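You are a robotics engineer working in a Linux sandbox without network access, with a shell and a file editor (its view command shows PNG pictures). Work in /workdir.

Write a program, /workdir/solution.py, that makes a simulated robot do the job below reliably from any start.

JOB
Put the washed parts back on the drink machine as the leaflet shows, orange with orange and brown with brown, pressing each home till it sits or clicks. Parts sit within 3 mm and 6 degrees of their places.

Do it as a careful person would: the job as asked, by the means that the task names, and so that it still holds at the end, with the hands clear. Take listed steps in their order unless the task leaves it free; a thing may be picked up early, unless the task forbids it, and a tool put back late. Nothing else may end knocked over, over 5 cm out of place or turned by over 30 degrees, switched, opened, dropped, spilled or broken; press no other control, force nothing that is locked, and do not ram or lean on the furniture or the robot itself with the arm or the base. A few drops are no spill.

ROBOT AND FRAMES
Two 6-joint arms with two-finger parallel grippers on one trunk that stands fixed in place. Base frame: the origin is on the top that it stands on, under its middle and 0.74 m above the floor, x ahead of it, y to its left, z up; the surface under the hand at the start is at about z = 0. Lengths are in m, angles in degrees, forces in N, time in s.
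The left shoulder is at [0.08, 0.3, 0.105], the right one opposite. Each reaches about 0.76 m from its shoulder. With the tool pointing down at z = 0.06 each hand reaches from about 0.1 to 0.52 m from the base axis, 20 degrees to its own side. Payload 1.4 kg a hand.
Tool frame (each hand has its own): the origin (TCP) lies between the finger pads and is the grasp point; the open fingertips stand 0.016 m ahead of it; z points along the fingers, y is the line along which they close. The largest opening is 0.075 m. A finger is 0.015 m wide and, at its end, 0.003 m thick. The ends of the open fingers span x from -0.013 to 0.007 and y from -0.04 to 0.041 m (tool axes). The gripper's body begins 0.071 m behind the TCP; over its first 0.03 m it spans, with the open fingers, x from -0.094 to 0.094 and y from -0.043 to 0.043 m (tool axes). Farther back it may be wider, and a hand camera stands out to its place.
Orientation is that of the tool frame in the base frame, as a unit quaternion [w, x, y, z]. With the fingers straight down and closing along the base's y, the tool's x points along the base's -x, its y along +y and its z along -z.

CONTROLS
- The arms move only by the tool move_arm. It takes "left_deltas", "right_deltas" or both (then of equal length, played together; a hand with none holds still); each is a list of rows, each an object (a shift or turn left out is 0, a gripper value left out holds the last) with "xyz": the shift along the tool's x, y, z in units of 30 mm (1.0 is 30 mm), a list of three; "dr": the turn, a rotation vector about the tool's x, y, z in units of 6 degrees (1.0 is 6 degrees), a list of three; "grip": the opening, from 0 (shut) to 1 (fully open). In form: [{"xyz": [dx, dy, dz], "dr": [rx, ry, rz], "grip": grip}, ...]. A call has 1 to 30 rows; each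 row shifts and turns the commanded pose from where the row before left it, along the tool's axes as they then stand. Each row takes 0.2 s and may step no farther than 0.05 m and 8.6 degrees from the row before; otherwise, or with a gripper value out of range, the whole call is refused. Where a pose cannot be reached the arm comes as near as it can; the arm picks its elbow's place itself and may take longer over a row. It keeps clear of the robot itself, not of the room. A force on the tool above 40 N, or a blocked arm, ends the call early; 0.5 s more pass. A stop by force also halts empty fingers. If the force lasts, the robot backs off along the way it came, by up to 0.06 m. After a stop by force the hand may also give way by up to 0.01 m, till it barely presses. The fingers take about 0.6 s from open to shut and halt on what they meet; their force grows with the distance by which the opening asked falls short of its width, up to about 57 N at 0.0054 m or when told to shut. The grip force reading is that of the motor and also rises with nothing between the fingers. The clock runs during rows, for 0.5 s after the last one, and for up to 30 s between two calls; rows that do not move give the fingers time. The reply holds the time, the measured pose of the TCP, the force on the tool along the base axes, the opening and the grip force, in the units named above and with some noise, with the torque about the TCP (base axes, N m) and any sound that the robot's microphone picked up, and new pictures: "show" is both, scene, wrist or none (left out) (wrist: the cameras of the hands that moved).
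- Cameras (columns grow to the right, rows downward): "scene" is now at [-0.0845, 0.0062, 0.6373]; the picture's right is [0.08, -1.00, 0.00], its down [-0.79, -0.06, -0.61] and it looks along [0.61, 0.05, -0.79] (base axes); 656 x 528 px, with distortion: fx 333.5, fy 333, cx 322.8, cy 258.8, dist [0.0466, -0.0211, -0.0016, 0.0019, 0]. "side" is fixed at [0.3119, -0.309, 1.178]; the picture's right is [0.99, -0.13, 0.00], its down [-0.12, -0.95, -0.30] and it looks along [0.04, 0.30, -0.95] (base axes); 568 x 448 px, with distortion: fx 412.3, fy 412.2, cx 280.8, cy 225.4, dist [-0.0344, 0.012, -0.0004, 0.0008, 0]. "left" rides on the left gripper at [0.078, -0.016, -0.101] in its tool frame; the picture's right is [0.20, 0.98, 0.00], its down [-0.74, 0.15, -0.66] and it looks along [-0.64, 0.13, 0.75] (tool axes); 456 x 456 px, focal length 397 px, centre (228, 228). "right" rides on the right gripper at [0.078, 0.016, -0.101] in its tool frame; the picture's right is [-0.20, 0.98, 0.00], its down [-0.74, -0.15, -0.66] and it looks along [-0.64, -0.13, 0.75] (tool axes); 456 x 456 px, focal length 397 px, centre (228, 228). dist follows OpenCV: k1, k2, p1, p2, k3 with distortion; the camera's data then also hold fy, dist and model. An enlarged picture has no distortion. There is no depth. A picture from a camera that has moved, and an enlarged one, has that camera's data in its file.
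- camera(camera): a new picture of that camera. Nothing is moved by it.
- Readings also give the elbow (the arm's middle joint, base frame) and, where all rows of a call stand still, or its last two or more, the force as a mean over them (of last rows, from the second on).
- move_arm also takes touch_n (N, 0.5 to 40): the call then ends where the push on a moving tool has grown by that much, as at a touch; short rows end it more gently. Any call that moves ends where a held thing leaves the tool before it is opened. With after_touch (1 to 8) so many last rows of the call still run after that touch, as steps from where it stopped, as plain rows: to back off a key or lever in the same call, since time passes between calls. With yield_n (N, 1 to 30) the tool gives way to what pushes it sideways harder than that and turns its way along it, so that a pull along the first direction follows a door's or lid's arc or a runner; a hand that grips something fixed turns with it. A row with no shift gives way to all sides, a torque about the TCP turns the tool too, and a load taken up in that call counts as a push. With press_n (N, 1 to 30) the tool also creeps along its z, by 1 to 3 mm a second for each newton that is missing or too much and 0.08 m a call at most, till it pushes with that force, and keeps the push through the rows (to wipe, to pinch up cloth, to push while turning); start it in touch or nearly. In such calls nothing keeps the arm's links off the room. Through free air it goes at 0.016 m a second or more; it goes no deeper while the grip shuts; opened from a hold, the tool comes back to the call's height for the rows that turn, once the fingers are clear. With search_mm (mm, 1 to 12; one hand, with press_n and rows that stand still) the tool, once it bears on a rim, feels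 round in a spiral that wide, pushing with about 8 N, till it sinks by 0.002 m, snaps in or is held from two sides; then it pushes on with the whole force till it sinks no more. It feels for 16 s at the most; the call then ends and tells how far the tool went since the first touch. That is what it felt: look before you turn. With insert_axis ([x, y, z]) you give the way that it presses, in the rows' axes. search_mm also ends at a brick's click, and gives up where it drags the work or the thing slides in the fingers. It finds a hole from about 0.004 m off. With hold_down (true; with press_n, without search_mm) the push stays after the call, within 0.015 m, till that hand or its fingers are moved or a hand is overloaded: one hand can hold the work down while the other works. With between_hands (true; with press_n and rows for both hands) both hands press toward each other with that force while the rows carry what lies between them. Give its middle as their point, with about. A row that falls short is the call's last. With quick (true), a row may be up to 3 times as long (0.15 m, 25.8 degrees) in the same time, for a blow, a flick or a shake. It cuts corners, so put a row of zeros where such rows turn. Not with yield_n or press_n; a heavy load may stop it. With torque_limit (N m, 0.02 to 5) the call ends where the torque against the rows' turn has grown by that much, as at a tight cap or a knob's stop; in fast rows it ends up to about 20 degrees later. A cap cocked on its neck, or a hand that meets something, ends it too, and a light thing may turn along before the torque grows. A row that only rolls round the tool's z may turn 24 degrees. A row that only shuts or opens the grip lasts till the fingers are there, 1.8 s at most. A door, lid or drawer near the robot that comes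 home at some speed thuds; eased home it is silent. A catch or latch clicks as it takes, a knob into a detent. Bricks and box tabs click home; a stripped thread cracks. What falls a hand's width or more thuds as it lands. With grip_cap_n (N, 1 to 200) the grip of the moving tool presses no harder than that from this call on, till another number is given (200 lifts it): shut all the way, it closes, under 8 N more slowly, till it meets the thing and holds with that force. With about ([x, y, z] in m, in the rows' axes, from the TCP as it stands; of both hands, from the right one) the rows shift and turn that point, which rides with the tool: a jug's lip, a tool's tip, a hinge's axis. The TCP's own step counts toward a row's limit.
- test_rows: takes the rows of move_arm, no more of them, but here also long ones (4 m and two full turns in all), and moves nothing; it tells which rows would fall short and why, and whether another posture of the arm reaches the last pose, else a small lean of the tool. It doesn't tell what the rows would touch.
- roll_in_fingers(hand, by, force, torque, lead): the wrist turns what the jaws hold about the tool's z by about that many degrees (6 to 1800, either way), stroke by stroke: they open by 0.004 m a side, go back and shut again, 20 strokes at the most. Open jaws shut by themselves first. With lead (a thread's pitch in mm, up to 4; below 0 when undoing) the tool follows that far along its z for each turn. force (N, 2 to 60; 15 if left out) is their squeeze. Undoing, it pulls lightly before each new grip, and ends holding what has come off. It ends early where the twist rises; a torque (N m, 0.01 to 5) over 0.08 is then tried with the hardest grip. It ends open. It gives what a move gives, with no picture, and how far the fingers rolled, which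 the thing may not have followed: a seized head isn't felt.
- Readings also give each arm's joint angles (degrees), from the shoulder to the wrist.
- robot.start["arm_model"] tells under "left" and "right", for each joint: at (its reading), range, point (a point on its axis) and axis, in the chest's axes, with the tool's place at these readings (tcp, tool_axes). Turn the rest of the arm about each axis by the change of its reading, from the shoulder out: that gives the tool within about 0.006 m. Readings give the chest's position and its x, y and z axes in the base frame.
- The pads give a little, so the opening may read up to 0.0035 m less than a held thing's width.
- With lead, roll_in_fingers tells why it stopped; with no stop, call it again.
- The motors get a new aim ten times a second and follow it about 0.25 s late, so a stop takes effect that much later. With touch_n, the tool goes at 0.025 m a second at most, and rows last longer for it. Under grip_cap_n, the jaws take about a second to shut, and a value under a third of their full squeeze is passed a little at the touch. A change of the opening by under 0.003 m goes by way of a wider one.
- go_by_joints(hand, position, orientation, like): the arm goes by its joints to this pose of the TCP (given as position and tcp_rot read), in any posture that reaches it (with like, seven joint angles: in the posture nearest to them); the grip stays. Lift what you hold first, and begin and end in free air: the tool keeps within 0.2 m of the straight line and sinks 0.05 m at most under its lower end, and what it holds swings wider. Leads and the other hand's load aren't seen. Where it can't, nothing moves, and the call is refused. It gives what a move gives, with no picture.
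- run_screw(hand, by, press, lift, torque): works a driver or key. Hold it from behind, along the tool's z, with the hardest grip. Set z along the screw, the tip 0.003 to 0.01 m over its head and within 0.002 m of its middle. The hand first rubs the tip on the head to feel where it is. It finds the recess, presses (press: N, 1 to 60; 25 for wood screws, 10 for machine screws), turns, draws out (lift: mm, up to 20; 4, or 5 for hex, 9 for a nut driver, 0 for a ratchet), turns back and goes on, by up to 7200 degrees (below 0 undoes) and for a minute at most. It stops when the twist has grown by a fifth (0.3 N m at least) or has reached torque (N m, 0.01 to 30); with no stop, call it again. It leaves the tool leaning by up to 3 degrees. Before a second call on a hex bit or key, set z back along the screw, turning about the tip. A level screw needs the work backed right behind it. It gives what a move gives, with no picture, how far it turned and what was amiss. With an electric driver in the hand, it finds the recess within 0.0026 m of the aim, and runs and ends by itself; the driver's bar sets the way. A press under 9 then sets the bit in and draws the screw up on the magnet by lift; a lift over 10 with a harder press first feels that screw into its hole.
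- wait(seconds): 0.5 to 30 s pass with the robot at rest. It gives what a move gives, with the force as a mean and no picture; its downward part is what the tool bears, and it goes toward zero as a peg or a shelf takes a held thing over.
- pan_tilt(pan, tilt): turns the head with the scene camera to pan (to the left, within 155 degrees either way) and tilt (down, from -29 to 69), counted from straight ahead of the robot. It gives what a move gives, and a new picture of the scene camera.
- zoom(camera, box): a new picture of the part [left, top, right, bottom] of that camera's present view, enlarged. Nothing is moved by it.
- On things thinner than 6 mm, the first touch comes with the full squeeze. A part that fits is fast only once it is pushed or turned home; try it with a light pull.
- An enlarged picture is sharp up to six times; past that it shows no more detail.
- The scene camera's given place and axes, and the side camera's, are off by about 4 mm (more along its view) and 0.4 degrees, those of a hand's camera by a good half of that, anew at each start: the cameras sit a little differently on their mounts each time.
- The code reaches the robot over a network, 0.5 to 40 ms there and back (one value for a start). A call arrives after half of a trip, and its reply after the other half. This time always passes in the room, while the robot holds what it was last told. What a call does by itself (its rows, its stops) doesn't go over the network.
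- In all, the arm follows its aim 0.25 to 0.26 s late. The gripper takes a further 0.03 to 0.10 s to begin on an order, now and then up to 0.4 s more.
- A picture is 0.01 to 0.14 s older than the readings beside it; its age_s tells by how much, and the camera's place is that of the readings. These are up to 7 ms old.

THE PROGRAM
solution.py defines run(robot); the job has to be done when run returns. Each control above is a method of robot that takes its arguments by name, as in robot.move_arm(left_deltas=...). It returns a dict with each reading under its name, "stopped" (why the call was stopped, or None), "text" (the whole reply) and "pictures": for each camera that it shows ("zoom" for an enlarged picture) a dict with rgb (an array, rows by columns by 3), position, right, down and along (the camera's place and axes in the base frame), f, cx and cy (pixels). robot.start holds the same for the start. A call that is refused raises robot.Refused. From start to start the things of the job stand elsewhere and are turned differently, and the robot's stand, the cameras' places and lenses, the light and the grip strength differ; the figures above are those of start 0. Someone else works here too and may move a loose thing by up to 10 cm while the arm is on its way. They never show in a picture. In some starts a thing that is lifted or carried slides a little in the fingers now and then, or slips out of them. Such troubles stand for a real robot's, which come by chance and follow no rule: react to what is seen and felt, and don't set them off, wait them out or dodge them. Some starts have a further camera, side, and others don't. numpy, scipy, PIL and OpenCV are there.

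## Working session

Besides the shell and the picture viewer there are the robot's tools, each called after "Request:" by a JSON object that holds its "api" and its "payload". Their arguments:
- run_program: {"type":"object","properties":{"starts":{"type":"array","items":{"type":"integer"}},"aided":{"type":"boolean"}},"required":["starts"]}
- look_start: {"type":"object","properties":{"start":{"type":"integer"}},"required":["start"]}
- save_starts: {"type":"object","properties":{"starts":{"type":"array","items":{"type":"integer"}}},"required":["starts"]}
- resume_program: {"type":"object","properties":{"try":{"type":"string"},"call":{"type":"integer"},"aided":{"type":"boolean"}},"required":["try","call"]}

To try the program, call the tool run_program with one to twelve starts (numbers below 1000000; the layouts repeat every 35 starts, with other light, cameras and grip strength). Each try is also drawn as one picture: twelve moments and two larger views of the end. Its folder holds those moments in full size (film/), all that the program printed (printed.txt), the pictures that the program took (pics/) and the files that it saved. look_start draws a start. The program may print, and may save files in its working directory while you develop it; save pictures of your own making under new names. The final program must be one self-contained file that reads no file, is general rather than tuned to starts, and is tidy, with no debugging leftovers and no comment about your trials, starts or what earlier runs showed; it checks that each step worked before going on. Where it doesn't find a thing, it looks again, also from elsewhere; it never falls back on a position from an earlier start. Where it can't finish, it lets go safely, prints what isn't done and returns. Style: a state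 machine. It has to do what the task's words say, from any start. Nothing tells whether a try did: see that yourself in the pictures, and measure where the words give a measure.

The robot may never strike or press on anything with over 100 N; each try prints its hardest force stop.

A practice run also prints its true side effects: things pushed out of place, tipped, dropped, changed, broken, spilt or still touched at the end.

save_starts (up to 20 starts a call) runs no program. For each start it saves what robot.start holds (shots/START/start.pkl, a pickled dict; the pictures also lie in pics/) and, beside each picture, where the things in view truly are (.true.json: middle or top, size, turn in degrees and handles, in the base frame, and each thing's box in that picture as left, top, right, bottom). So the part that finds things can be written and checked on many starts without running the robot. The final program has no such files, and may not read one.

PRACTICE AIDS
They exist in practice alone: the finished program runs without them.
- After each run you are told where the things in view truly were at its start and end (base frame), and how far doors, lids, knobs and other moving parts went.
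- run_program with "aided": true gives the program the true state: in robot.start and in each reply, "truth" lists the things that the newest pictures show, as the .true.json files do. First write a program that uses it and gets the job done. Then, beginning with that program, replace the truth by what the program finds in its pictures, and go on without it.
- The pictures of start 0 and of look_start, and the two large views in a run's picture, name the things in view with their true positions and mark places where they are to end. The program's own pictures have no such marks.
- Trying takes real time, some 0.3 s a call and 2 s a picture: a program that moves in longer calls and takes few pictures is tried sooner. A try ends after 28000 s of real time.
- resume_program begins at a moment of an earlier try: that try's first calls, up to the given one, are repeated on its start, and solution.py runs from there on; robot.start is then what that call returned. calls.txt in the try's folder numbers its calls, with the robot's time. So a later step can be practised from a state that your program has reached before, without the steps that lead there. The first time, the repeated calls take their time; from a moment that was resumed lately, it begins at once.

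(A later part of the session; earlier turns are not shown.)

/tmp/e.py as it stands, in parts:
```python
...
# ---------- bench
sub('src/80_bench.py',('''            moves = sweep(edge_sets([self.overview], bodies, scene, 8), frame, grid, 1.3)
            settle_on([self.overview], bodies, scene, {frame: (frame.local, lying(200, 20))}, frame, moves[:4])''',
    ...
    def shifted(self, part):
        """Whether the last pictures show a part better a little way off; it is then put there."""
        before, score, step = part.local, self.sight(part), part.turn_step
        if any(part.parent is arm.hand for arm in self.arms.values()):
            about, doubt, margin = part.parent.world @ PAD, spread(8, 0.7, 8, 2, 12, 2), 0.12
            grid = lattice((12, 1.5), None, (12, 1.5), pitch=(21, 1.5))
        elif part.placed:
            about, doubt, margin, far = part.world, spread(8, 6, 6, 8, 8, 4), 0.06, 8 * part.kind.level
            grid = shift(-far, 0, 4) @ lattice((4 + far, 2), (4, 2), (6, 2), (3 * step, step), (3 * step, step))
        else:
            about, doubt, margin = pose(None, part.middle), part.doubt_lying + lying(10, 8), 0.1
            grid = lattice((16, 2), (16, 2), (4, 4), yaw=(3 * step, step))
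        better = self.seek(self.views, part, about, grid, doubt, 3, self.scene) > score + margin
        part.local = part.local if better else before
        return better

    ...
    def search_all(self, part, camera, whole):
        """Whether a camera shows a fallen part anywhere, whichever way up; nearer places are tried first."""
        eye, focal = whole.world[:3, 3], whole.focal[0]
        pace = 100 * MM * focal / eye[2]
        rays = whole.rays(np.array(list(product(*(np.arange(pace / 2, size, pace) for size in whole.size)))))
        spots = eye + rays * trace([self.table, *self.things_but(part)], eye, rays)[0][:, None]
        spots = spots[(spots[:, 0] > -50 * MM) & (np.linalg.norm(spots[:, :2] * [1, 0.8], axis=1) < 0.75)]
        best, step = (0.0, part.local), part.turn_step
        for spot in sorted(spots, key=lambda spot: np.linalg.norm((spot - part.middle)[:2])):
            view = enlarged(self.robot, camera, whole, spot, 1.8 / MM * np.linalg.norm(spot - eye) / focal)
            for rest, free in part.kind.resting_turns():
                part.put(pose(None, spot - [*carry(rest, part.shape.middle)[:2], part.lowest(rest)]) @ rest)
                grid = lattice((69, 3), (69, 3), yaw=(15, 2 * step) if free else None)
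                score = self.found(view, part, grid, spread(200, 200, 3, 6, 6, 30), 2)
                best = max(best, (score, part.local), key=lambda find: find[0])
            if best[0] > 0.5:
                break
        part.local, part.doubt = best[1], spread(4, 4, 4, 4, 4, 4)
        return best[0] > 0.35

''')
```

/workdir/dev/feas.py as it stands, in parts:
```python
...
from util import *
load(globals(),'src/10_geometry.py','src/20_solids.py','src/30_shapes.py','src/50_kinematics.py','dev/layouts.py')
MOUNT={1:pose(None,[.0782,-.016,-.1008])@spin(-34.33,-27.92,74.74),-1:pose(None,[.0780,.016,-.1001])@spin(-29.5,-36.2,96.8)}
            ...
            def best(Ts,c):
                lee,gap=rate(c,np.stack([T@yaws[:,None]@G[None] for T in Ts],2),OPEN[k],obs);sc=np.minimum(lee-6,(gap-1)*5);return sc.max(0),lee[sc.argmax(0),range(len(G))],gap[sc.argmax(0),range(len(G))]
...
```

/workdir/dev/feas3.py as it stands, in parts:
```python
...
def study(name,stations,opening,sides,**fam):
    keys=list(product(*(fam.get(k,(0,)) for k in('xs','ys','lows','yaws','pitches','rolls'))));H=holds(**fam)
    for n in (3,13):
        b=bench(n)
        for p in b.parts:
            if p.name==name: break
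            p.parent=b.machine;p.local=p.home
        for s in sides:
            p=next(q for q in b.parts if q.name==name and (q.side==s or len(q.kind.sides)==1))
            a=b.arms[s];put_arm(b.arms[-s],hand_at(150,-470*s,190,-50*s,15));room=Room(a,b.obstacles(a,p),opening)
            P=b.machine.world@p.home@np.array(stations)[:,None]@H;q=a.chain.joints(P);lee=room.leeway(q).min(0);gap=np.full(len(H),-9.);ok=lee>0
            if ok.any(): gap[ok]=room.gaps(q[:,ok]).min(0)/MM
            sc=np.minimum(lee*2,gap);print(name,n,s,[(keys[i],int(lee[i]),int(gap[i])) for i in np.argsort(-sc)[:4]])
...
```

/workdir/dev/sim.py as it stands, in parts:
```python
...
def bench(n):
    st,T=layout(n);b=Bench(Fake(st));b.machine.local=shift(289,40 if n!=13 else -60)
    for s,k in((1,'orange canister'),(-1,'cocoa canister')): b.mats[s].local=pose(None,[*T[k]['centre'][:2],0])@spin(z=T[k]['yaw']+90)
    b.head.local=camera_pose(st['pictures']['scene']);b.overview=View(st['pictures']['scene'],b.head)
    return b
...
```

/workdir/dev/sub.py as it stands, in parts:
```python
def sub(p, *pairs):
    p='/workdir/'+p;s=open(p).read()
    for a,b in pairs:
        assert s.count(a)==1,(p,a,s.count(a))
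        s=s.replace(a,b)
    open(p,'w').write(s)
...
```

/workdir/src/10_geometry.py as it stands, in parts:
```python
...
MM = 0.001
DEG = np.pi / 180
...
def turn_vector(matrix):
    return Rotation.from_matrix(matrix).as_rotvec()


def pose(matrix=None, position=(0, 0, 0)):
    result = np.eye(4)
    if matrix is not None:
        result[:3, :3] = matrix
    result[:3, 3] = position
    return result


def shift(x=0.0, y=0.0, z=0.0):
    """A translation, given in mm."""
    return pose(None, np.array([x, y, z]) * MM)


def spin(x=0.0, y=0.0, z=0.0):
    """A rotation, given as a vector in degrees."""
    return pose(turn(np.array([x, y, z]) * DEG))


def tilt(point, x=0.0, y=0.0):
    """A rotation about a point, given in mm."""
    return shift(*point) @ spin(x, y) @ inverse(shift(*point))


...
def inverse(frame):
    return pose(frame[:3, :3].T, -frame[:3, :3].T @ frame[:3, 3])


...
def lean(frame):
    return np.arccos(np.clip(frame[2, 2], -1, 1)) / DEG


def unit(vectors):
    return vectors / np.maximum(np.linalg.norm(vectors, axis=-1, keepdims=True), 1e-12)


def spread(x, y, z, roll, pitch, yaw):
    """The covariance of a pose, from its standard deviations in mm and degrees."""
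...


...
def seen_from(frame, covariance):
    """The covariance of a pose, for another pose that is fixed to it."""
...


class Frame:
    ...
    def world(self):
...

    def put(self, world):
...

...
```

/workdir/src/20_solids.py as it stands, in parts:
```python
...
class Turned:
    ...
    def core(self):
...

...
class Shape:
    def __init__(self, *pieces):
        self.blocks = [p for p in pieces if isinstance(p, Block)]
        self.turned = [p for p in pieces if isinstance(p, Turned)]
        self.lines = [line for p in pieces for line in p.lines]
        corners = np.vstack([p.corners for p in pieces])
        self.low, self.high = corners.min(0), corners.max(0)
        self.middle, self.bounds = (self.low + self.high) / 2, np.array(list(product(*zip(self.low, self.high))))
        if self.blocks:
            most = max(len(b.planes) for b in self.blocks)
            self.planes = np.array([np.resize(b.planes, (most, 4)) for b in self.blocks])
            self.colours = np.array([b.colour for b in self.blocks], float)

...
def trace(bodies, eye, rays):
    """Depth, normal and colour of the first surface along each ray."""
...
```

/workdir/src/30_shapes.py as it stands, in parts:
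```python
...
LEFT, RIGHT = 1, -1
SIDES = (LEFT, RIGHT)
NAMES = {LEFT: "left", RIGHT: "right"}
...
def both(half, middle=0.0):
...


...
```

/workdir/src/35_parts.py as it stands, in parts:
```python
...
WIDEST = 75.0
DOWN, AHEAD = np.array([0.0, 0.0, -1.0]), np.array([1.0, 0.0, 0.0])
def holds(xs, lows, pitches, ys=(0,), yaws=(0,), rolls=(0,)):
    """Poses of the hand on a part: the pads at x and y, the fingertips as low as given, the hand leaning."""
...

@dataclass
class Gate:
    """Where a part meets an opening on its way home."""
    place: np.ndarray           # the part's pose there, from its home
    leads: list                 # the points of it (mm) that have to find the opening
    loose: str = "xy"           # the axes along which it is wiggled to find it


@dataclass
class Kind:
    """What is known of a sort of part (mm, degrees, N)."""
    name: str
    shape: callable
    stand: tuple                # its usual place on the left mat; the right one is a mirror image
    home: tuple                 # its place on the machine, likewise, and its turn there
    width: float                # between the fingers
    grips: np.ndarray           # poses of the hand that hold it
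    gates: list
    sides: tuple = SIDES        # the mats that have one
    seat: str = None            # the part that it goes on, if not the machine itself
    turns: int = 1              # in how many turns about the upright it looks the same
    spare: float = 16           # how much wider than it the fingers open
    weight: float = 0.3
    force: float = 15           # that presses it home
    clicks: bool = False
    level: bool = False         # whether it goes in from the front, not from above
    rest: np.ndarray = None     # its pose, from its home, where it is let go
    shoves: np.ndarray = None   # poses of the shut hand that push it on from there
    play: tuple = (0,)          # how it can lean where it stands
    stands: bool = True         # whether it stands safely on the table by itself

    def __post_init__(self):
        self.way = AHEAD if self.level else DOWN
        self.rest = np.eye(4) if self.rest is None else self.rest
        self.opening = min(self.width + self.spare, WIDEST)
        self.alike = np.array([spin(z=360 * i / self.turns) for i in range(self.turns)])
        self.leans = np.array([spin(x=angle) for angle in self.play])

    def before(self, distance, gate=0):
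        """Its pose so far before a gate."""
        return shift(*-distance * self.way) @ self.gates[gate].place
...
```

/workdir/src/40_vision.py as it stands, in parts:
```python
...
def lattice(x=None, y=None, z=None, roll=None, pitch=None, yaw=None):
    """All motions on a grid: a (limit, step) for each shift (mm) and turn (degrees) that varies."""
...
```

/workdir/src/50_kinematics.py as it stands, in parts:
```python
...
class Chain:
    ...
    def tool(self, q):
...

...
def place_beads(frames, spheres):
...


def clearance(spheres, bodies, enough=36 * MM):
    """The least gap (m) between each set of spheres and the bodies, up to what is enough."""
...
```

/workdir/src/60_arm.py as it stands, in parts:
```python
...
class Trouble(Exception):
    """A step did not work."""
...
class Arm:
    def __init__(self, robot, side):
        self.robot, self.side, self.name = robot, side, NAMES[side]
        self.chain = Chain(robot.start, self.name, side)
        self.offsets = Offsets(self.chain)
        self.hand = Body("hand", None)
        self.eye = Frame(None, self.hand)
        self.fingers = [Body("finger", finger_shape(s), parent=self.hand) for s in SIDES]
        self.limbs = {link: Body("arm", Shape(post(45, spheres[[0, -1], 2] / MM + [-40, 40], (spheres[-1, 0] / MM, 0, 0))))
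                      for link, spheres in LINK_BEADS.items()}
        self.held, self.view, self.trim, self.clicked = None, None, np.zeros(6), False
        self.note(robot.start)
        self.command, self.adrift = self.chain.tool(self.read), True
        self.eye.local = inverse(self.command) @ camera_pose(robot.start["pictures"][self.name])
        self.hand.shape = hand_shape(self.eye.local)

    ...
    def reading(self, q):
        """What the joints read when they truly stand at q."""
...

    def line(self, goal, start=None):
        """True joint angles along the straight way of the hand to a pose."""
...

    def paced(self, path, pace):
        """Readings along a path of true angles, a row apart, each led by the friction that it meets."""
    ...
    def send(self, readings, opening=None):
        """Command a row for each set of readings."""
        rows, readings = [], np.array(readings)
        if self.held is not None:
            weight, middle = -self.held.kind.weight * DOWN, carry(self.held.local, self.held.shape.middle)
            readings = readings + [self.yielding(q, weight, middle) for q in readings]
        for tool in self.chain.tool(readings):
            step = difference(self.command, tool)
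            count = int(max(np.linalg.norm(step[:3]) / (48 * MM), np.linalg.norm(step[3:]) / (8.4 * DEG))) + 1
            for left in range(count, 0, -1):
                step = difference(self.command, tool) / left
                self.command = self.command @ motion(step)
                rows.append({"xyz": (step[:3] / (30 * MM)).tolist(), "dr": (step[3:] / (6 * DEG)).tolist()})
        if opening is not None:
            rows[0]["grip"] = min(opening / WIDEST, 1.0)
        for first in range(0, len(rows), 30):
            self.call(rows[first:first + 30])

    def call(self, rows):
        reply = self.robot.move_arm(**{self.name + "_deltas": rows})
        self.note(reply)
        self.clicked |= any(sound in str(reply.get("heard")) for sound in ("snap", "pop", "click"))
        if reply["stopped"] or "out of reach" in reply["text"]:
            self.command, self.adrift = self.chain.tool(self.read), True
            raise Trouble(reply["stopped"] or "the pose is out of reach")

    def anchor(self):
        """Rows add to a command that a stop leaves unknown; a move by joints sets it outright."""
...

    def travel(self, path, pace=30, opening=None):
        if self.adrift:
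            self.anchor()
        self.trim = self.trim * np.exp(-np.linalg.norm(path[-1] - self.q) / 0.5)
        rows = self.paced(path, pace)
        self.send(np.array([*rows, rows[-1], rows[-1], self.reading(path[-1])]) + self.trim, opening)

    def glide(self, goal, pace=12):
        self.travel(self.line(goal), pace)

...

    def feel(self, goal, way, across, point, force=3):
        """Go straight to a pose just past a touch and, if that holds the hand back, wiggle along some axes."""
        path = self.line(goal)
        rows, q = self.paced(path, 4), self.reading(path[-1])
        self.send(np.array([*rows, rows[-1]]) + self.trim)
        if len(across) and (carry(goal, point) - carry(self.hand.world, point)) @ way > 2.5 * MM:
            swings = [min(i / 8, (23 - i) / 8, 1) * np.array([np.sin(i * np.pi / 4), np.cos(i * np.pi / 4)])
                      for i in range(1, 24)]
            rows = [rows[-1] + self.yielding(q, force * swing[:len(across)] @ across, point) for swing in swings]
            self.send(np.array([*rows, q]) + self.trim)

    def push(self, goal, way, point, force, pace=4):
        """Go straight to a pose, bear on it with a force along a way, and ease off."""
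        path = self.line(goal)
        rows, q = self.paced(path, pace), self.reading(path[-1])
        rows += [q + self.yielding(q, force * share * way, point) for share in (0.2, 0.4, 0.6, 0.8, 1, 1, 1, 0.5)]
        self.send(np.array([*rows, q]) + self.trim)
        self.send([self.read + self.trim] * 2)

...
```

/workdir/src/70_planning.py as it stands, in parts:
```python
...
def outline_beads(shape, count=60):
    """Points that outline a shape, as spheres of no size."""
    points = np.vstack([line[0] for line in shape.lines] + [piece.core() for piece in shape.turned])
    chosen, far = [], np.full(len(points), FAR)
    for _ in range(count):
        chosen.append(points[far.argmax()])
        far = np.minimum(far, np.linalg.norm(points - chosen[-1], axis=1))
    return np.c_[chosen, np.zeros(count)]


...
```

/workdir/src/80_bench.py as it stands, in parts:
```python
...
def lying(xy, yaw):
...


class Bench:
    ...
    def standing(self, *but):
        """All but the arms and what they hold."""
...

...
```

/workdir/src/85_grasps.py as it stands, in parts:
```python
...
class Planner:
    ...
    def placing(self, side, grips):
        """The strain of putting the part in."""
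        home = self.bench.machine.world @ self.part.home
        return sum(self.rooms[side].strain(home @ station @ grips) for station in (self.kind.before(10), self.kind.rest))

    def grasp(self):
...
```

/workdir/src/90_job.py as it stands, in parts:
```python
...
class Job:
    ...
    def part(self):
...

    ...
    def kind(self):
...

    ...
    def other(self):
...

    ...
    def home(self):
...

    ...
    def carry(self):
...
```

```bash
cd /workdir && cat >> /tmp/e.py <<'E'
sub('src/80_bench.py',
('''            about, doubt, margin = pose(None, part.middle), part.doubt_lying + lying(10, 8), 0.1
            grid = lattice((16, 2), (16, 2), (4, 4), yaw=(3 * step, step))
''','''            about, margin = pose(None, part.middle), 0.1
            doubt = seen_from(inverse(part.world) @ about, part.doubt) + lying(10, 8)
            grid = lattice((16, 2), (16, 2), yaw=(3 * step, step))
'''),
('trace([self.table, *self.things_but(part)], eye, rays)','trace(self.standing(part), eye, rays)'),
('''            for rest, free in part.kind.resting_turns():
                part.put(pose(None, spot - [*carry(rest, part.shape.middle)[:2], part.lowest(rest)]) @ rest)
                grid = lattice((69, 3), (69, 3), yaw=(15, 2 * step) if free else None)
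''','''            for rest in part.kind.rests:
                foot = [*carry(rest, part.shape.middle)[:2], carry(rest, part.shape.points)[:, 2].min()]
                part.put(pose(None, spot - foot) @ rest)
'''),
('''        best, step = (0.0, part.local), part.turn_step
''','''        best, grid = (0.0, part.local), lattice((69, 3), (69, 3), yaw=(15, 2 * part.turn_step))
'''),
('''        part.local, part.doubt = best[1], spread(4, 4, 4, 4, 4, 4)
        return best[0] > 0.35
''','''        if best[0] < 0.35:
            part.local = before
            return False
        part.local, part.doubt = best[1], spread(4, 4, 4, 4, 4, 4)
        self.ground(part, unit(part.middle - eye))
        return True

    def ground(self, part, way):
        """Slide a part along a line of sight till it rests on something."""
        places = np.array([pose(None, way * far * MM) @ part.world for far in range(-20, 60)])
        touching = clearance(place_beads(places, outline_beads(part.shape)), self.standing(part)) < 0
        if touching.any() and not touching[0]:
            part.put(places[touching.argmax()])
'''),
('''        eye, focal = whole.world[:3, 3], whole.focal[0]
''','''        before, eye, focal = part.local, whole.world[:3, 3], whole.focal[0]
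        last = part.middle
'''),('np.linalg.norm((spot - part.middle)[:2])','np.linalg.norm((spot - last)[:2])'))
sub('src/20_solids.py',('''        corners = np.vstack([p.corners for p in pieces])
''','''        self.points = np.vstack([np.zeros((0, 3)), *(line[0] for line in self.lines)])
        corners = np.vstack([p.corners for p in pieces])
'''))
sub('src/70_planning.py',('np.vstack([line[0] for line in shape.lines] + [piece.core() for piece in shape.turned])','np.vstack([shape.points, *(piece.core() for piece in shape.turned)])'))

# ---------- parts
between('src/35_parts.py','@dataclass\nclass Gate',None,'''@dataclass
class Gate:
    """Where a part meets an opening on its way home."""
    place: np.ndarray           # the part's pose there, from its home
    leads: list                 # the points of it (mm) that have to find the opening
    cant: tuple = None          # by how much one near corner dips, sideways and lengthwise, to go in first

    def stations(self, way, side):
        """The part's poses from the opening on; a canted one slides into a corner before it is levelled."""
        deep = 6 * way
        if not self.cant:
            return [self.place, shift(*deep) @ self.place]
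        corner = min(self.leads, key=lambda lead: lead[0] - side * lead[1])
        canted = self.place @ tilt(corner, -side * self.cant[0], -self.cant[1])
        inward = 3.5 * np.array([1, -side, 0])
        return [shift(*inward) @ canted, shift(*deep + inward) @ canted,
                shift(*deep - 1.4 * inward) @ canted, shift(*deep - 1.2 * inward) @ self.place]


@dataclass
class Kind:
    """What is known of a sort of part (mm, degrees, N)."""
    name: str
    shape: callable
    stand: tuple                # its usual place on the left mat; the right one is a mirror image
    home: tuple                 # its place on the machine, likewise, and its turn there
    width: float                # between the fingers
    grips: np.ndarray           # poses of the hand that hold it
    gates: list
    tumbles: list               # the turns (about x and y) in which it can come to lie when it falls
    sides: tuple = SIDES        # the mats that have one
    seat: str = None            # the part that it goes on, if not the machine itself
    turns: int = 1              # in how many turns about the upright it looks the same
    spare: float = 16           # how much wider than it the fingers open
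    weight: float = 0.3
    forces: tuple = (15, 22)    # that press it home, tried one after the other
    clicks: bool = False
    level: bool = False         # whether it goes in from the front, not from above
    rest: np.ndarray = None     # its pose, from its home, where it is let go
    shoves: np.ndarray = None   # poses of the shut hand that push it on from there
    play: tuple = (0,)          # how it can lean where it stands
    stands: bool = True         # whether it stands safely on the table by itself

    def __post_init__(self):
        self.way = AHEAD if self.level else DOWN
        self.rest = np.eye(4) if self.rest is None else self.rest
        self.opening = min(self.width + self.spare, WIDEST)
        self.alike = np.array([spin(z=360 * i / self.turns) for i in range(self.turns)])
        self.leans = np.array([spin(x=angle) for angle in self.play])
        self.rests = [spin(z=yaw) @ spin(*tumble) for tumble in [(0, 0), *self.tumbles]
                      for yaw in range(0, 360 if max(np.mod(tumble, 180)) else 360 // self.turns, 30)]

    def stations(self, side, gate=0):
        return self.gates[gate].stations(self.way, side)

    def before(self, distance, side, gate=0):
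        """Its pose so far before a gate, in the hand on a side."""
        return shift(*-distance * self.way) @ self.stations(side, gate)[0]


ROUND = 24
OVER = (180, 0)
NOSE_UP = tilt((-43.6, 0, 0), y=-10)
KINDS = [
    Kind("pan", pan_shape, (140.5, -9.5, 8), (-11.2, 0, 8, 0), 2.4,
         holds([-46.3], [4.5], range(0, 41, 10), range(-60, 61, 20), (90, -90)),
         [Gate(shift(-107, 0, 3), corners([47.5], 95))], [OVER],
         sides=(LEFT,), turns=2, spare=14, forces=(1, 4, 7), level=True, rest=shift(-45),
         shoves=holds([-57], [3], (40, 45, 50), (-20, 0, 20), range(-45, 46, 15), (-15, 0, 15))),
    Kind("grille", grille_shape, (140, 22, 8), (-11.2, 0, 18.2, 0), 2.8, holds((-33, -20, 0, 20), [7], range(0, 51, 5)),
         [Gate(shift(z=7.2) @ NOSE_UP, corners([-43.6], 91), (4, 0))], [(169, 0)],
         sides=(RIGHT,), seat="pan", turns=2, spare=12, forces=(2, 4), rest=shift(-4) @ NOSE_UP),
    Kind("nozzle", nozzle_shape, (-140, 57, 9), (0, 50, 104.2, 0), 26.6, holds([0], [22.5], range(0, 46, 5)),
         [Gate(shift(z=20.6), [(0, 0, 0)])], [OVER, (70, 0)], turns=ROUND, forces=(20, 28), clicks=True, stands=False),
    Kind("funnel", funnel_shape, (-140, -10, 9), (0, 50, 129, 0), 53.8, holds([0], [22], range(0, 46, 5)),
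         [Gate(shift(z=7), [(0, 0, 0)])], [OVER, (48, 0), (90, 0)], seat="nozzle", turns=ROUND, stands=False),
    Kind("trap", trap_shape, (-135, -93, 8), (0, 50, 160.5, 0), 53.8, holds([0], [6], range(0, 46, 5)),
         [Gate(shift(z=5), corners(both(16), 16))], [OVER, (90, 0)], seat="funnel", turns=ROUND),
    Kind("canister", canister_shape, (0, 0, 8), (86.3, 50, 172.2, 0), 56, holds([10], (45, 58), range(10, 61, 5)),
         [Gate(shift(z=6.3), corners((-40, 70), 28))], [(90, 0), (-90, 0), OVER, (0, 90)],
         spare=19, weight=2, clicks=True),
    Kind("auger", auger_shape, (0, -73, 23), (77, 50, 195.5, 0), 14.8,
         holds([-64], [-5], range(10, 51, 5), rolls=range(-45, 46, 15)), [Gate(shift(-137), [(75, 0, 0)])], [],
         seat="canister", spare=14, forces=(0, 3), level=True, rest=shift(-18),
         shoves=holds([-84], [-5], (50, 60, 70), yaws=(-30, -15, 0, 15, 30))),
    Kind("chute", chute_shape, (-138, 130, 8), (16.4, 50, 178.9, 0), 40.8, holds((-15, -7), (14, 26), range(-25, 61, 5)),
         [Gate(shift(z=38.3), corners([-5], 19)), Gate(shift(z=9.4), [(14.8, 0, 29)])],
         [OVER, (90, 0), (-90, 0), (0, -90), (0, 70)], seat="canister", forces=(4, 7, 10, 14), clicks=True),
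    Kind("lid", lid_shape, (5, 97, 8), (101, 50, 247.2, 0), 13, holds((-14, 0), (10, 13), range(0, 56, 5)),
         [Gate(shift(z=5), corners(both(50.8), 23.9), (5, 3.5))], [OVER, (151, 0)],
         seat="canister", turns=2, clicks=True),
    Kind("panel", panel_shape, (25, -113, 8), (-38.2, 0, 125.4, -90), 5,
         holds((-85, -75, 30, 60, 85), [40], range(0, 61, 10)), [Gate(shift(z=34.6), [(-100, 0, 0), (100, 0, 0)])],
         [(90, 0), (-90, 0)], sides=(RIGHT,), spare=10, weight=0.6, forces=(4, 8), play=(0, -6, 6), stands=False),
]


class Part(Body):
    def __init__(self, kind, side, mat):
        mirror = np.array([1, side, 1])
        super().__init__(kind.name, kind.shape(side), shift(*kind.stand * mirror), mat)
        self.kind, self.side = kind, side
        self.doubt = spread(2, 2, 0.05, 0.02, 0.02, 3)
        self.taken = None       # its pose in the hand, as last made sure of
        self.clear = 1.0        # how well it was then seen
        self.placed = False     # whether it has been let go on the machine
        self.home = shift(*kind.home[:3] * mirror) @ spin(z=kind.home[3])
        self.title = f"{NAMES[side]} {kind.name}" if len(kind.sides) > 1 else kind.name
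        self.turn_step = min(300 * MM / np.linalg.norm(self.shape.high - self.shape.low), 5)

    def goes_on(self, other):
        return self.kind.seat == other.name and (self.side == other.side or len(other.kind.sides) == 1)

    def astray(self):
        """How far it is from its home, in mm and in degrees."""
        between = inverse(self.home) @ self.local
        angle = lean(between) if self.kind.turns == ROUND else np.linalg.norm(turn_vector(between[:3, :3])) / DEG
        return np.linalg.norm(carry(between, self.shape.middle) - self.shape.middle) / MM, angle
''')
sub('src/85_grasps.py',('(self.kind.before(10), self.kind.rest))','stations)'),
('''        home = self.bench.machine.world @ self.part.home
''','''        home = self.bench.machine.world @ self.part.home
        stations = (self.kind.before(10, side), self.kind.rest)
'''))

# ---------- arm
between('src/60_arm.py','    def feel(','    def push(','''    def feel(self, goals):
        """Go slowly through some poses that lie just past a touch."""
        rows = []
        for start, goal in zip([self.hand.world, *goals], goals):
            rows += self.paced(self.line(goal, start), 3)
            rows += rows[-1:]
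        self.send(np.array(rows) + self.trim)

''')
sub('src/60_arm.py',('''        self.clicked |= any(sound in str(reply.get("heard")) for sound in ("snap", "pop", "click"))
        if reply["stopped"] or "out of reach" in reply["text"]:
            self.command, self.adrift = self.chain.tool(self.read), True
            raise Trouble(reply["stopped"] or "the pose is out of reach")
''','''        self.clicked |= any(sound in str(reply.get("heard")) for sound in ("snap", "click"))
        if reply["stopped"] or "out of reach" in reply["text"]:
            self.command, self.adrift = self.chain.tool(self.read), True
            raise Trouble(reply["stopped"] or "the pose is out of reach")
        if self.held is not None and not self.holding():
            raise Trouble("it slipped out of the fingers")

    def holding(self):
        """Whether the fingers stand as wide as what they are meant to hold."""
        return self.width > 0.6 and abs(self.width - self.span) < 4
'''),
('''        self.send(np.array([*rows, rows[-1], rows[-1], self.reading(path[-1])]) + self.trim, opening)
''','''        self.send(np.array([*rows, rows[-1], rows[-1], self.reading(path[-1])]) + self.trim, opening)
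        if opening is not None and abs(self.width - opening) > 4:
            raise Trouble("the fingers have met something")
'''),
('''        self.held, self.view, self.trim, self.clicked = None, None, np.zeros(6), False
''','''        self.held, self.span, self.view, self.trim, self.clicked = None, 0.0, None, np.zeros(6), False
'''),
('''        rows, readings = [], np.array(readings)
''','''        if self.adrift:
            self.anchor()
        rows, readings = [], np.array(readings)
'''),
('''        if self.adrift:
            self.anchor()
        self.trim = self.trim * np''','''        self.trim = self.trim * np'''))
E
python3 /tmp/e.py && python3 build.py final
```

```text
1996 lines
```

```bash
cd /workdir && wc -l src/* && cat src/90_job.py
```

```text
  136 src/10_geometry.py
  178 src/20_solids.py
  154 src/30_shapes.py
  144 src/35_parts.py
  263 src/40_vision.py
  129 src/50_kinematics.py
  238 src/60_arm.py
  117 src/70_planning.py
  220 src/80_bench.py
   93 src/85_grasps.py
  324 src/90_job.py
 1996 total


# --------------------------------------------------------------------------
# The job, as a state machine: each state does one step and names the next
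# --------------------------------------------------------------------------

def aside(side):
    return hand_at(150, 470 * side, 190, 50 * side, 15)


def drawn_back(hand):
    return shift(z=15) @ hand @ shift(z=-20)


class Job:
    def __init__(self, robot):
        self.robot, self.bench = robot, Bench(robot)
        self.todo = list(self.bench.parts)
        self.arm = self.grasp = self.origin = None
        self.gate = self.misses = self.troubles = self.searches = 0

    def run(self, state=None):
        state = state or self.survey
        while state:
            try:
                state = state()
            except (Trouble, self.robot.Refused) as trouble:
                state = self.after(trouble)

    def after(self, trouble):
        self.troubles += 1
        return self.recover if self.troubles < 4 else self.put_back if self.troubles < 6 else None

    @property
    def part(self):
        return self.todo[0]

    @property
    def kind(self):
        return self.part.kind

    @property
    def other(self):
        return self.bench.arms[-self.arm.side]

    @property
    def home(self):
        return self.bench.machine.world @ self.part.home

    @property
    def way(self):
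        return self.bench.machine.world[:3, :3] @ self.kind.way

    @property
    def leads(self):
        return np.array(self.kind.gates[self.gate].leads) * MM

    def before(self, distance):
        return self.kind.before(distance, self.gate)

    def carrying(self, station):
        """The hand's pose that brings the part to a pose relative to its home."""
        return self.home @ station @ inverse(self.part.local)

    def off(self, station):
        """How far (mm) the part's leading points are from those of a pose: short of it, and beside the way."""
        miss = (carry(self.home @ station, self.leads) - carry(self.part.world, self.leads)) / MM
        return (miss @ self.way).max(), np.linalg.norm(np.cross(miss, self.way), axis=1).max()

    def holding(self):
        return self.arm.width > 0.6 and abs(self.arm.width - self.kind.width) < 4

    def go(self, arm, goal, opening=None):
        room = Room(arm, self.bench.obstacles(arm), arm.width if opening is None else opening, arm.held)
        arm.travel(room.route(arm.chain.joints(goal)), opening=opening)

    def withdraw(self, arm):
        """Draw an empty hand back, till its fingers are free to open and shut."""
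        steps = np.array(list(product((0, 15, 30, 50), (0, 20, 40, 65), (0, 20), (0, 8))))
        goals = [shift(-back, 0, up) @ arm.hand.world @ shift(z=-out) @ spin(y=-pitch) for up, out, back, pitch in steps]
        lines = np.array([arm.line(goal) for goal in goals])
        now, shut, wide = (Room(arm, self.bench.obstacles(arm), opening) for opening in (arm.width, 0, WIDEST))
        able = np.flatnonzero(now.leeway(lines).min(1) > min(now.leeway(arm.q) - 0.5, 2))
        lines = lines[able]
        along = now.gaps(lines[:, [1, 2, 4, 6]]).min(1) / MM
        clear = np.minimum(shut.gaps(lines[:, -1]), wide.gaps(lines[:, -1]) + 5 * MM) / MM
        merit = 4 * np.minimum(along, 4) + np.minimum(clear, 15) - np.linalg.norm(steps[able], axis=1) / 15
        arm.travel(lines[merit.argmax()], 14)

    def post_watcher(self, *workings):
        """Bring the other hand to where it sees the part go in, clear of the working arm at some poses."""
        arm, (x, y, z) = self.other, carry(self.part.home @ self.kind.before(0), self.part.shape.middle) / MM
        posts, costs = [], []
        for back, out, high, yaw, pitch in product(range(-130, 0, 30), range(110, 240, 30), range(160, 330, 25),
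                                                   (-14, 0, 14), (-7, 0, 7)):
            ahead, across = x - back, y - out * arm.side
            aim = np.arctan2([across, z - high], [ahead, np.hypot(ahead, across) + 128]) / DEG
            posts.append(hand_at(back, out * arm.side, high, aim[0] + yaw, aim[1] + 60 + pitch))
            costs.append(abs(high - z - 75) / 40 + abs(abs(aim[0]) - 65) / 12 + abs(out - 150) / 60
                         + abs(yaw) / 14 + abs(pitch) / 7)
        posts, costs = self.bench.machine.world @ np.array(posts), np.array(costs)
        ghosts = [body for working in workings for body in self.arm.ghost(self.arm.chain.joints(working))]
        room = Room(arm, self.bench.standing() + ghosts, 0)
        q = arm.chain.joints(posts)
        good = np.argsort(costs + np.maximum(12 - room.leeway(q), 0))[:250]
        costs = costs[good] + np.maximum(12 - room.leeway(q[good]), 0) + np.maximum(28 - room.gaps(q[good]) / MM, 0) / 2
        self.go(arm, posts[good[np.nanargmin(costs)]], 0)
        self.bench.look(arm)

    def look(self):
        return self.bench.look(self.arm, self.part, self.other)

    def let_go(self, arm):
        part, arm.held = arm.held, None
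        part.attach(self.bench.machine)
        arm.grip(self.kind.opening)
        self.withdraw(arm)

    def survey(self):
        bench = self.bench
        for side, arm in bench.arms.items():
            up = shift(-40, 0, 60) @ arm.hand.world @ spin(y=-12)
            arm.travel(np.vstack([arm.line(up), arm.chain.joints(aside(side))]), 40)
        bench.survey()
        for part in bench.missing(self.todo):
            bench.search(part)
        for side, arm in bench.arms.items():
            bench.find_fingers(arm)
            for place in (bench.machine.world @ hand_at(-40, 190 * side, 190, -10 * side, 20),
                          bench.mats[side].world @ hand_at(-110, 0, 150, 0, 10)):
                self.go(arm, place)
                bench.look(arm)
        return self.plan

    def plan(self):
        if not self.todo:
            return self.finish
        self.grasp = Planner(self.bench, self.part).grasp()
        self.arm, self.gate, self.misses = self.grasp.arm, 0, 0
        return self.pick

    def pick(self):
        arm, other, part, grasp = self.arm, self.other, self.part, self.grasp
        grip = grasp.lean @ grasp.grip
        rise = shift(z=(part.shape.high[2] - carry(grip, TIPS)[:, 2].min()) / MM + 18)
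        near = Room(arm, other.bodies, self.kind.opening).gaps(arm.chain.joints(rise @ part.world @ grip))
        if other.held is None and near < 25 * MM:
            self.go(other, aside(other.side))
        self.go(arm, rise @ part.world @ grip, self.kind.opening)
        self.bench.look(arm, part)
        if self.bench.sight(part) < 0.3 or (not self.searches and self.bench.missing(self.todo)):
            return self.search
        arm.glide(part.world @ grip)
        arm.grip(0)
        if not self.holding():
            raise Trouble("the fingers did not close on it")
        if other.held is part:
            self.let_go(other)
        self.origin = part.world
        part.put(part.world @ grasp.lean)
        part.doubt = part.doubt + seen_from(inverse(grip), spread(0.1, 1.5, 0.1, 0.01, 0.01, 2))
        self.bench.look(arm, part)
        part.attach(arm.hand)
        arm.held, arm.clicked, part.taken, part.clear = part, False, part.local, 1.0
        room = Room(arm, [], 0)
        lift = next((mm for mm in (35, 25) if room.leeway(arm.chain.joints(shift(z=mm) @ arm.hand.world)) > 2), 15)
        arm.glide(shift(z=lift) @ arm.hand.world)
        self.bench.look(arm, part)
        return self.carry if grasp.spot is None else self.set_down

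    def search(self):
        self.searches += 1
        if self.searches > 4:
            raise Trouble("it was not found")
        lost = {self.part, *self.bench.missing(self.todo)}
        for side, arm in self.bench.arms.items():
            if arm.held is None:
                self.go(arm, aside(side))
        for part in lost:
            self.bench.search(part)
        return self.plan

    def set_down(self):
        arm, part = self.arm, self.part
        goal = self.grasp.spot @ inverse(part.local)
        self.go(self.other, aside(self.other.side))
        self.go(arm, shift(z=15) @ goal)
        self.bench.look(arm, part)
        arm.push(self.grasp.spot @ inverse(part.local), DOWN, carry(part.local, part.shape.middle), 3)
        self.bench.look(arm, part)
        part.doubt = spread(2, 2, 1, 0.5, 0.5, 2)
        if self.kind.stands:
            self.let_go(arm)
            part.put(shift(*part.world[:2, 3] / MM, self.grasp.spot[2, 3] / MM) @ spin(z=heading(part.world)))
            part.doubt = lying(2, 2)
        else:
            part.attach(self.bench.machine)
        return self.plan

    def carry(self):
        arm, part, kind = self.arm, self.part, self.kind
        strains = Planner(self.bench, part).placing(arm.side, kind.alike @ inverse(part.local))
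        turned = inverse(kind.alike[strains.argmin()])
        part.local, part.taken, self.gate = part.local @ turned, part.taken @ turned, 0
        if arm.side != part.side:
            self.go(self.other, aside(self.other.side))
            self.go(arm, self.carrying(self.before(15)))
        self.post_watcher(self.carrying(self.before(10)), self.carrying(kind.rest))
        self.go(arm, self.carrying(self.before(15)))
        self.look()
        return self.align

    def align(self):
        for _ in range(3):
            self.arm.approach(self.carrying(self.before(3)), self.way, carry(self.part.local, self.leads))
            self.look()
            if self.off(self.before(3))[1] < 1.3:
                break
        return self.enter

    def enter(self):
        across = self.bench.machine.world[:3, ["xyz".index(axis) for axis in self.kind.gates[self.gate].loose]].T
        self.arm.feel(self.carrying(self.before(-6)), self.way, across, carry(self.part.local, self.leads).mean(0))
        self.look()
        if self.off(self.before(0))[0] > -1.5:
            self.misses += 1
            if self.misses > 4:
                raise Trouble("it does not go in")
            return self.align
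        if self.gate + 1 == len(self.kind.gates):
            return self.press
        self.gate += 1
        self.arm.glide(self.carrying(self.before(6)), 4)
        return self.align

    def press(self):
        kind, point = self.kind, carry(self.part.local, self.leads).mean(0)
        for force in (kind.force, 1.5 * kind.force):
            self.arm.push(self.carrying(kind.rest), self.way, point, force)
            if self.arm.clicked and kind.shoves is None:
                return self.release
            self.look()
            if self.off(kind.rest)[0] < (1.5 if kind.shoves is None else 8):
                if not kind.clicks or kind.shoves is not None:
                    return self.release
        raise Trouble("it does not go all the way in")

    def release(self):
        self.let_go(self.arm)
        if self.kind.shoves is None:
            self.part.local = self.part.home
        self.part.doubt = spread(2, 2, 2, 2, 2, 2)
        self.look()
        return self.check if self.kind.shoves is None else self.shove

    def shove(self):
        arm, part, kind = self.arm, self.part, self.kind
        room = Room(arm, self.bench.obstacles(arm, part), 0)
        back = shift(*-10 * kind.way)
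        strains = room.strain(part.world @ back @ kind.shoves) + room.strain(self.home @ kind.shoves)
        if not np.isfinite(strains.min()):
            raise Trouble("no finger reaches it")
        hand = kind.shoves[strains.argmin()]
        ends = arm.chain.joints(np.array([part.world @ back @ hand, self.home @ hand]))
        if Room(arm, self.other.bodies, 0).gaps(ends).min() < 12 * MM:
            self.post_watcher(*arm.chain.tool(ends))
        self.go(arm, drawn_back(part.world @ back @ hand), 0)
        self.look()
        arm.approach(part.world @ back @ hand, self.way, TIPS[:1], 1.5)
        arm.push(self.home @ shift(*3 * kind.way) @ hand, self.way, TIPS[1], 15, pace=6)
        arm.glide(self.home @ shift(*-20 * kind.way) @ hand)
        part.local, part.doubt = part.home, spread(4, 2, 2, 2, 2, 2)
        self.withdraw(arm)
        self.look()
        return self.check

    def check(self):
        part = self.todo.pop(0)
        self.bench.inspect(part)
        miss = difference(part.home, part.local)
        astray = motion(miss * [1, 1, 0, 0, 0, part.kind.turns != ROUND])
        for other in self.todo:
            if other.kind.seat == part.name and (other.side == part.side or len(part.kind.sides) == 1):
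                other.home = part.home @ astray @ inverse(part.home) @ other.home
        self.troubles = self.searches = 0
        for other in self.bench.parts:
            if other.name == part.kind.seat and other.kind.shoves is not None:
                self.todo.insert(0, other)
                return self.shove
        return self.plan

    def recover(self):
        arm = self.arm
        if arm.held is not None and self.holding():
            self.bench.look(arm, self.part)
            short, beside = self.off(self.before(0))
            if beside < 5 and short < 10:
                return self.press if short < -1.5 else self.align
            return self.carry if self.grasp.spot is None else self.set_down
        if arm.held is not None:
            self.let_go(arm)
        else:
            arm.grip(self.kind.opening)
            self.withdraw(arm)
        return self.search

    def put_back(self):
        """Lay what is still held where it came from."""
        for arm in self.bench.arms.values():
            if arm.held is not None:
                goal = self.origin @ inverse(arm.held.local)
                self.go(arm, shift(z=25) @ goal)
                self.bench.look(arm, arm.held)
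                arm.glide(goal, 4)
                self.let_go(arm)
        return self.finish

    def finish(self):
        for side, arm in self.bench.arms.items():
            self.go(arm, aside(side))


def run(robot):
    Job(robot).run()
```

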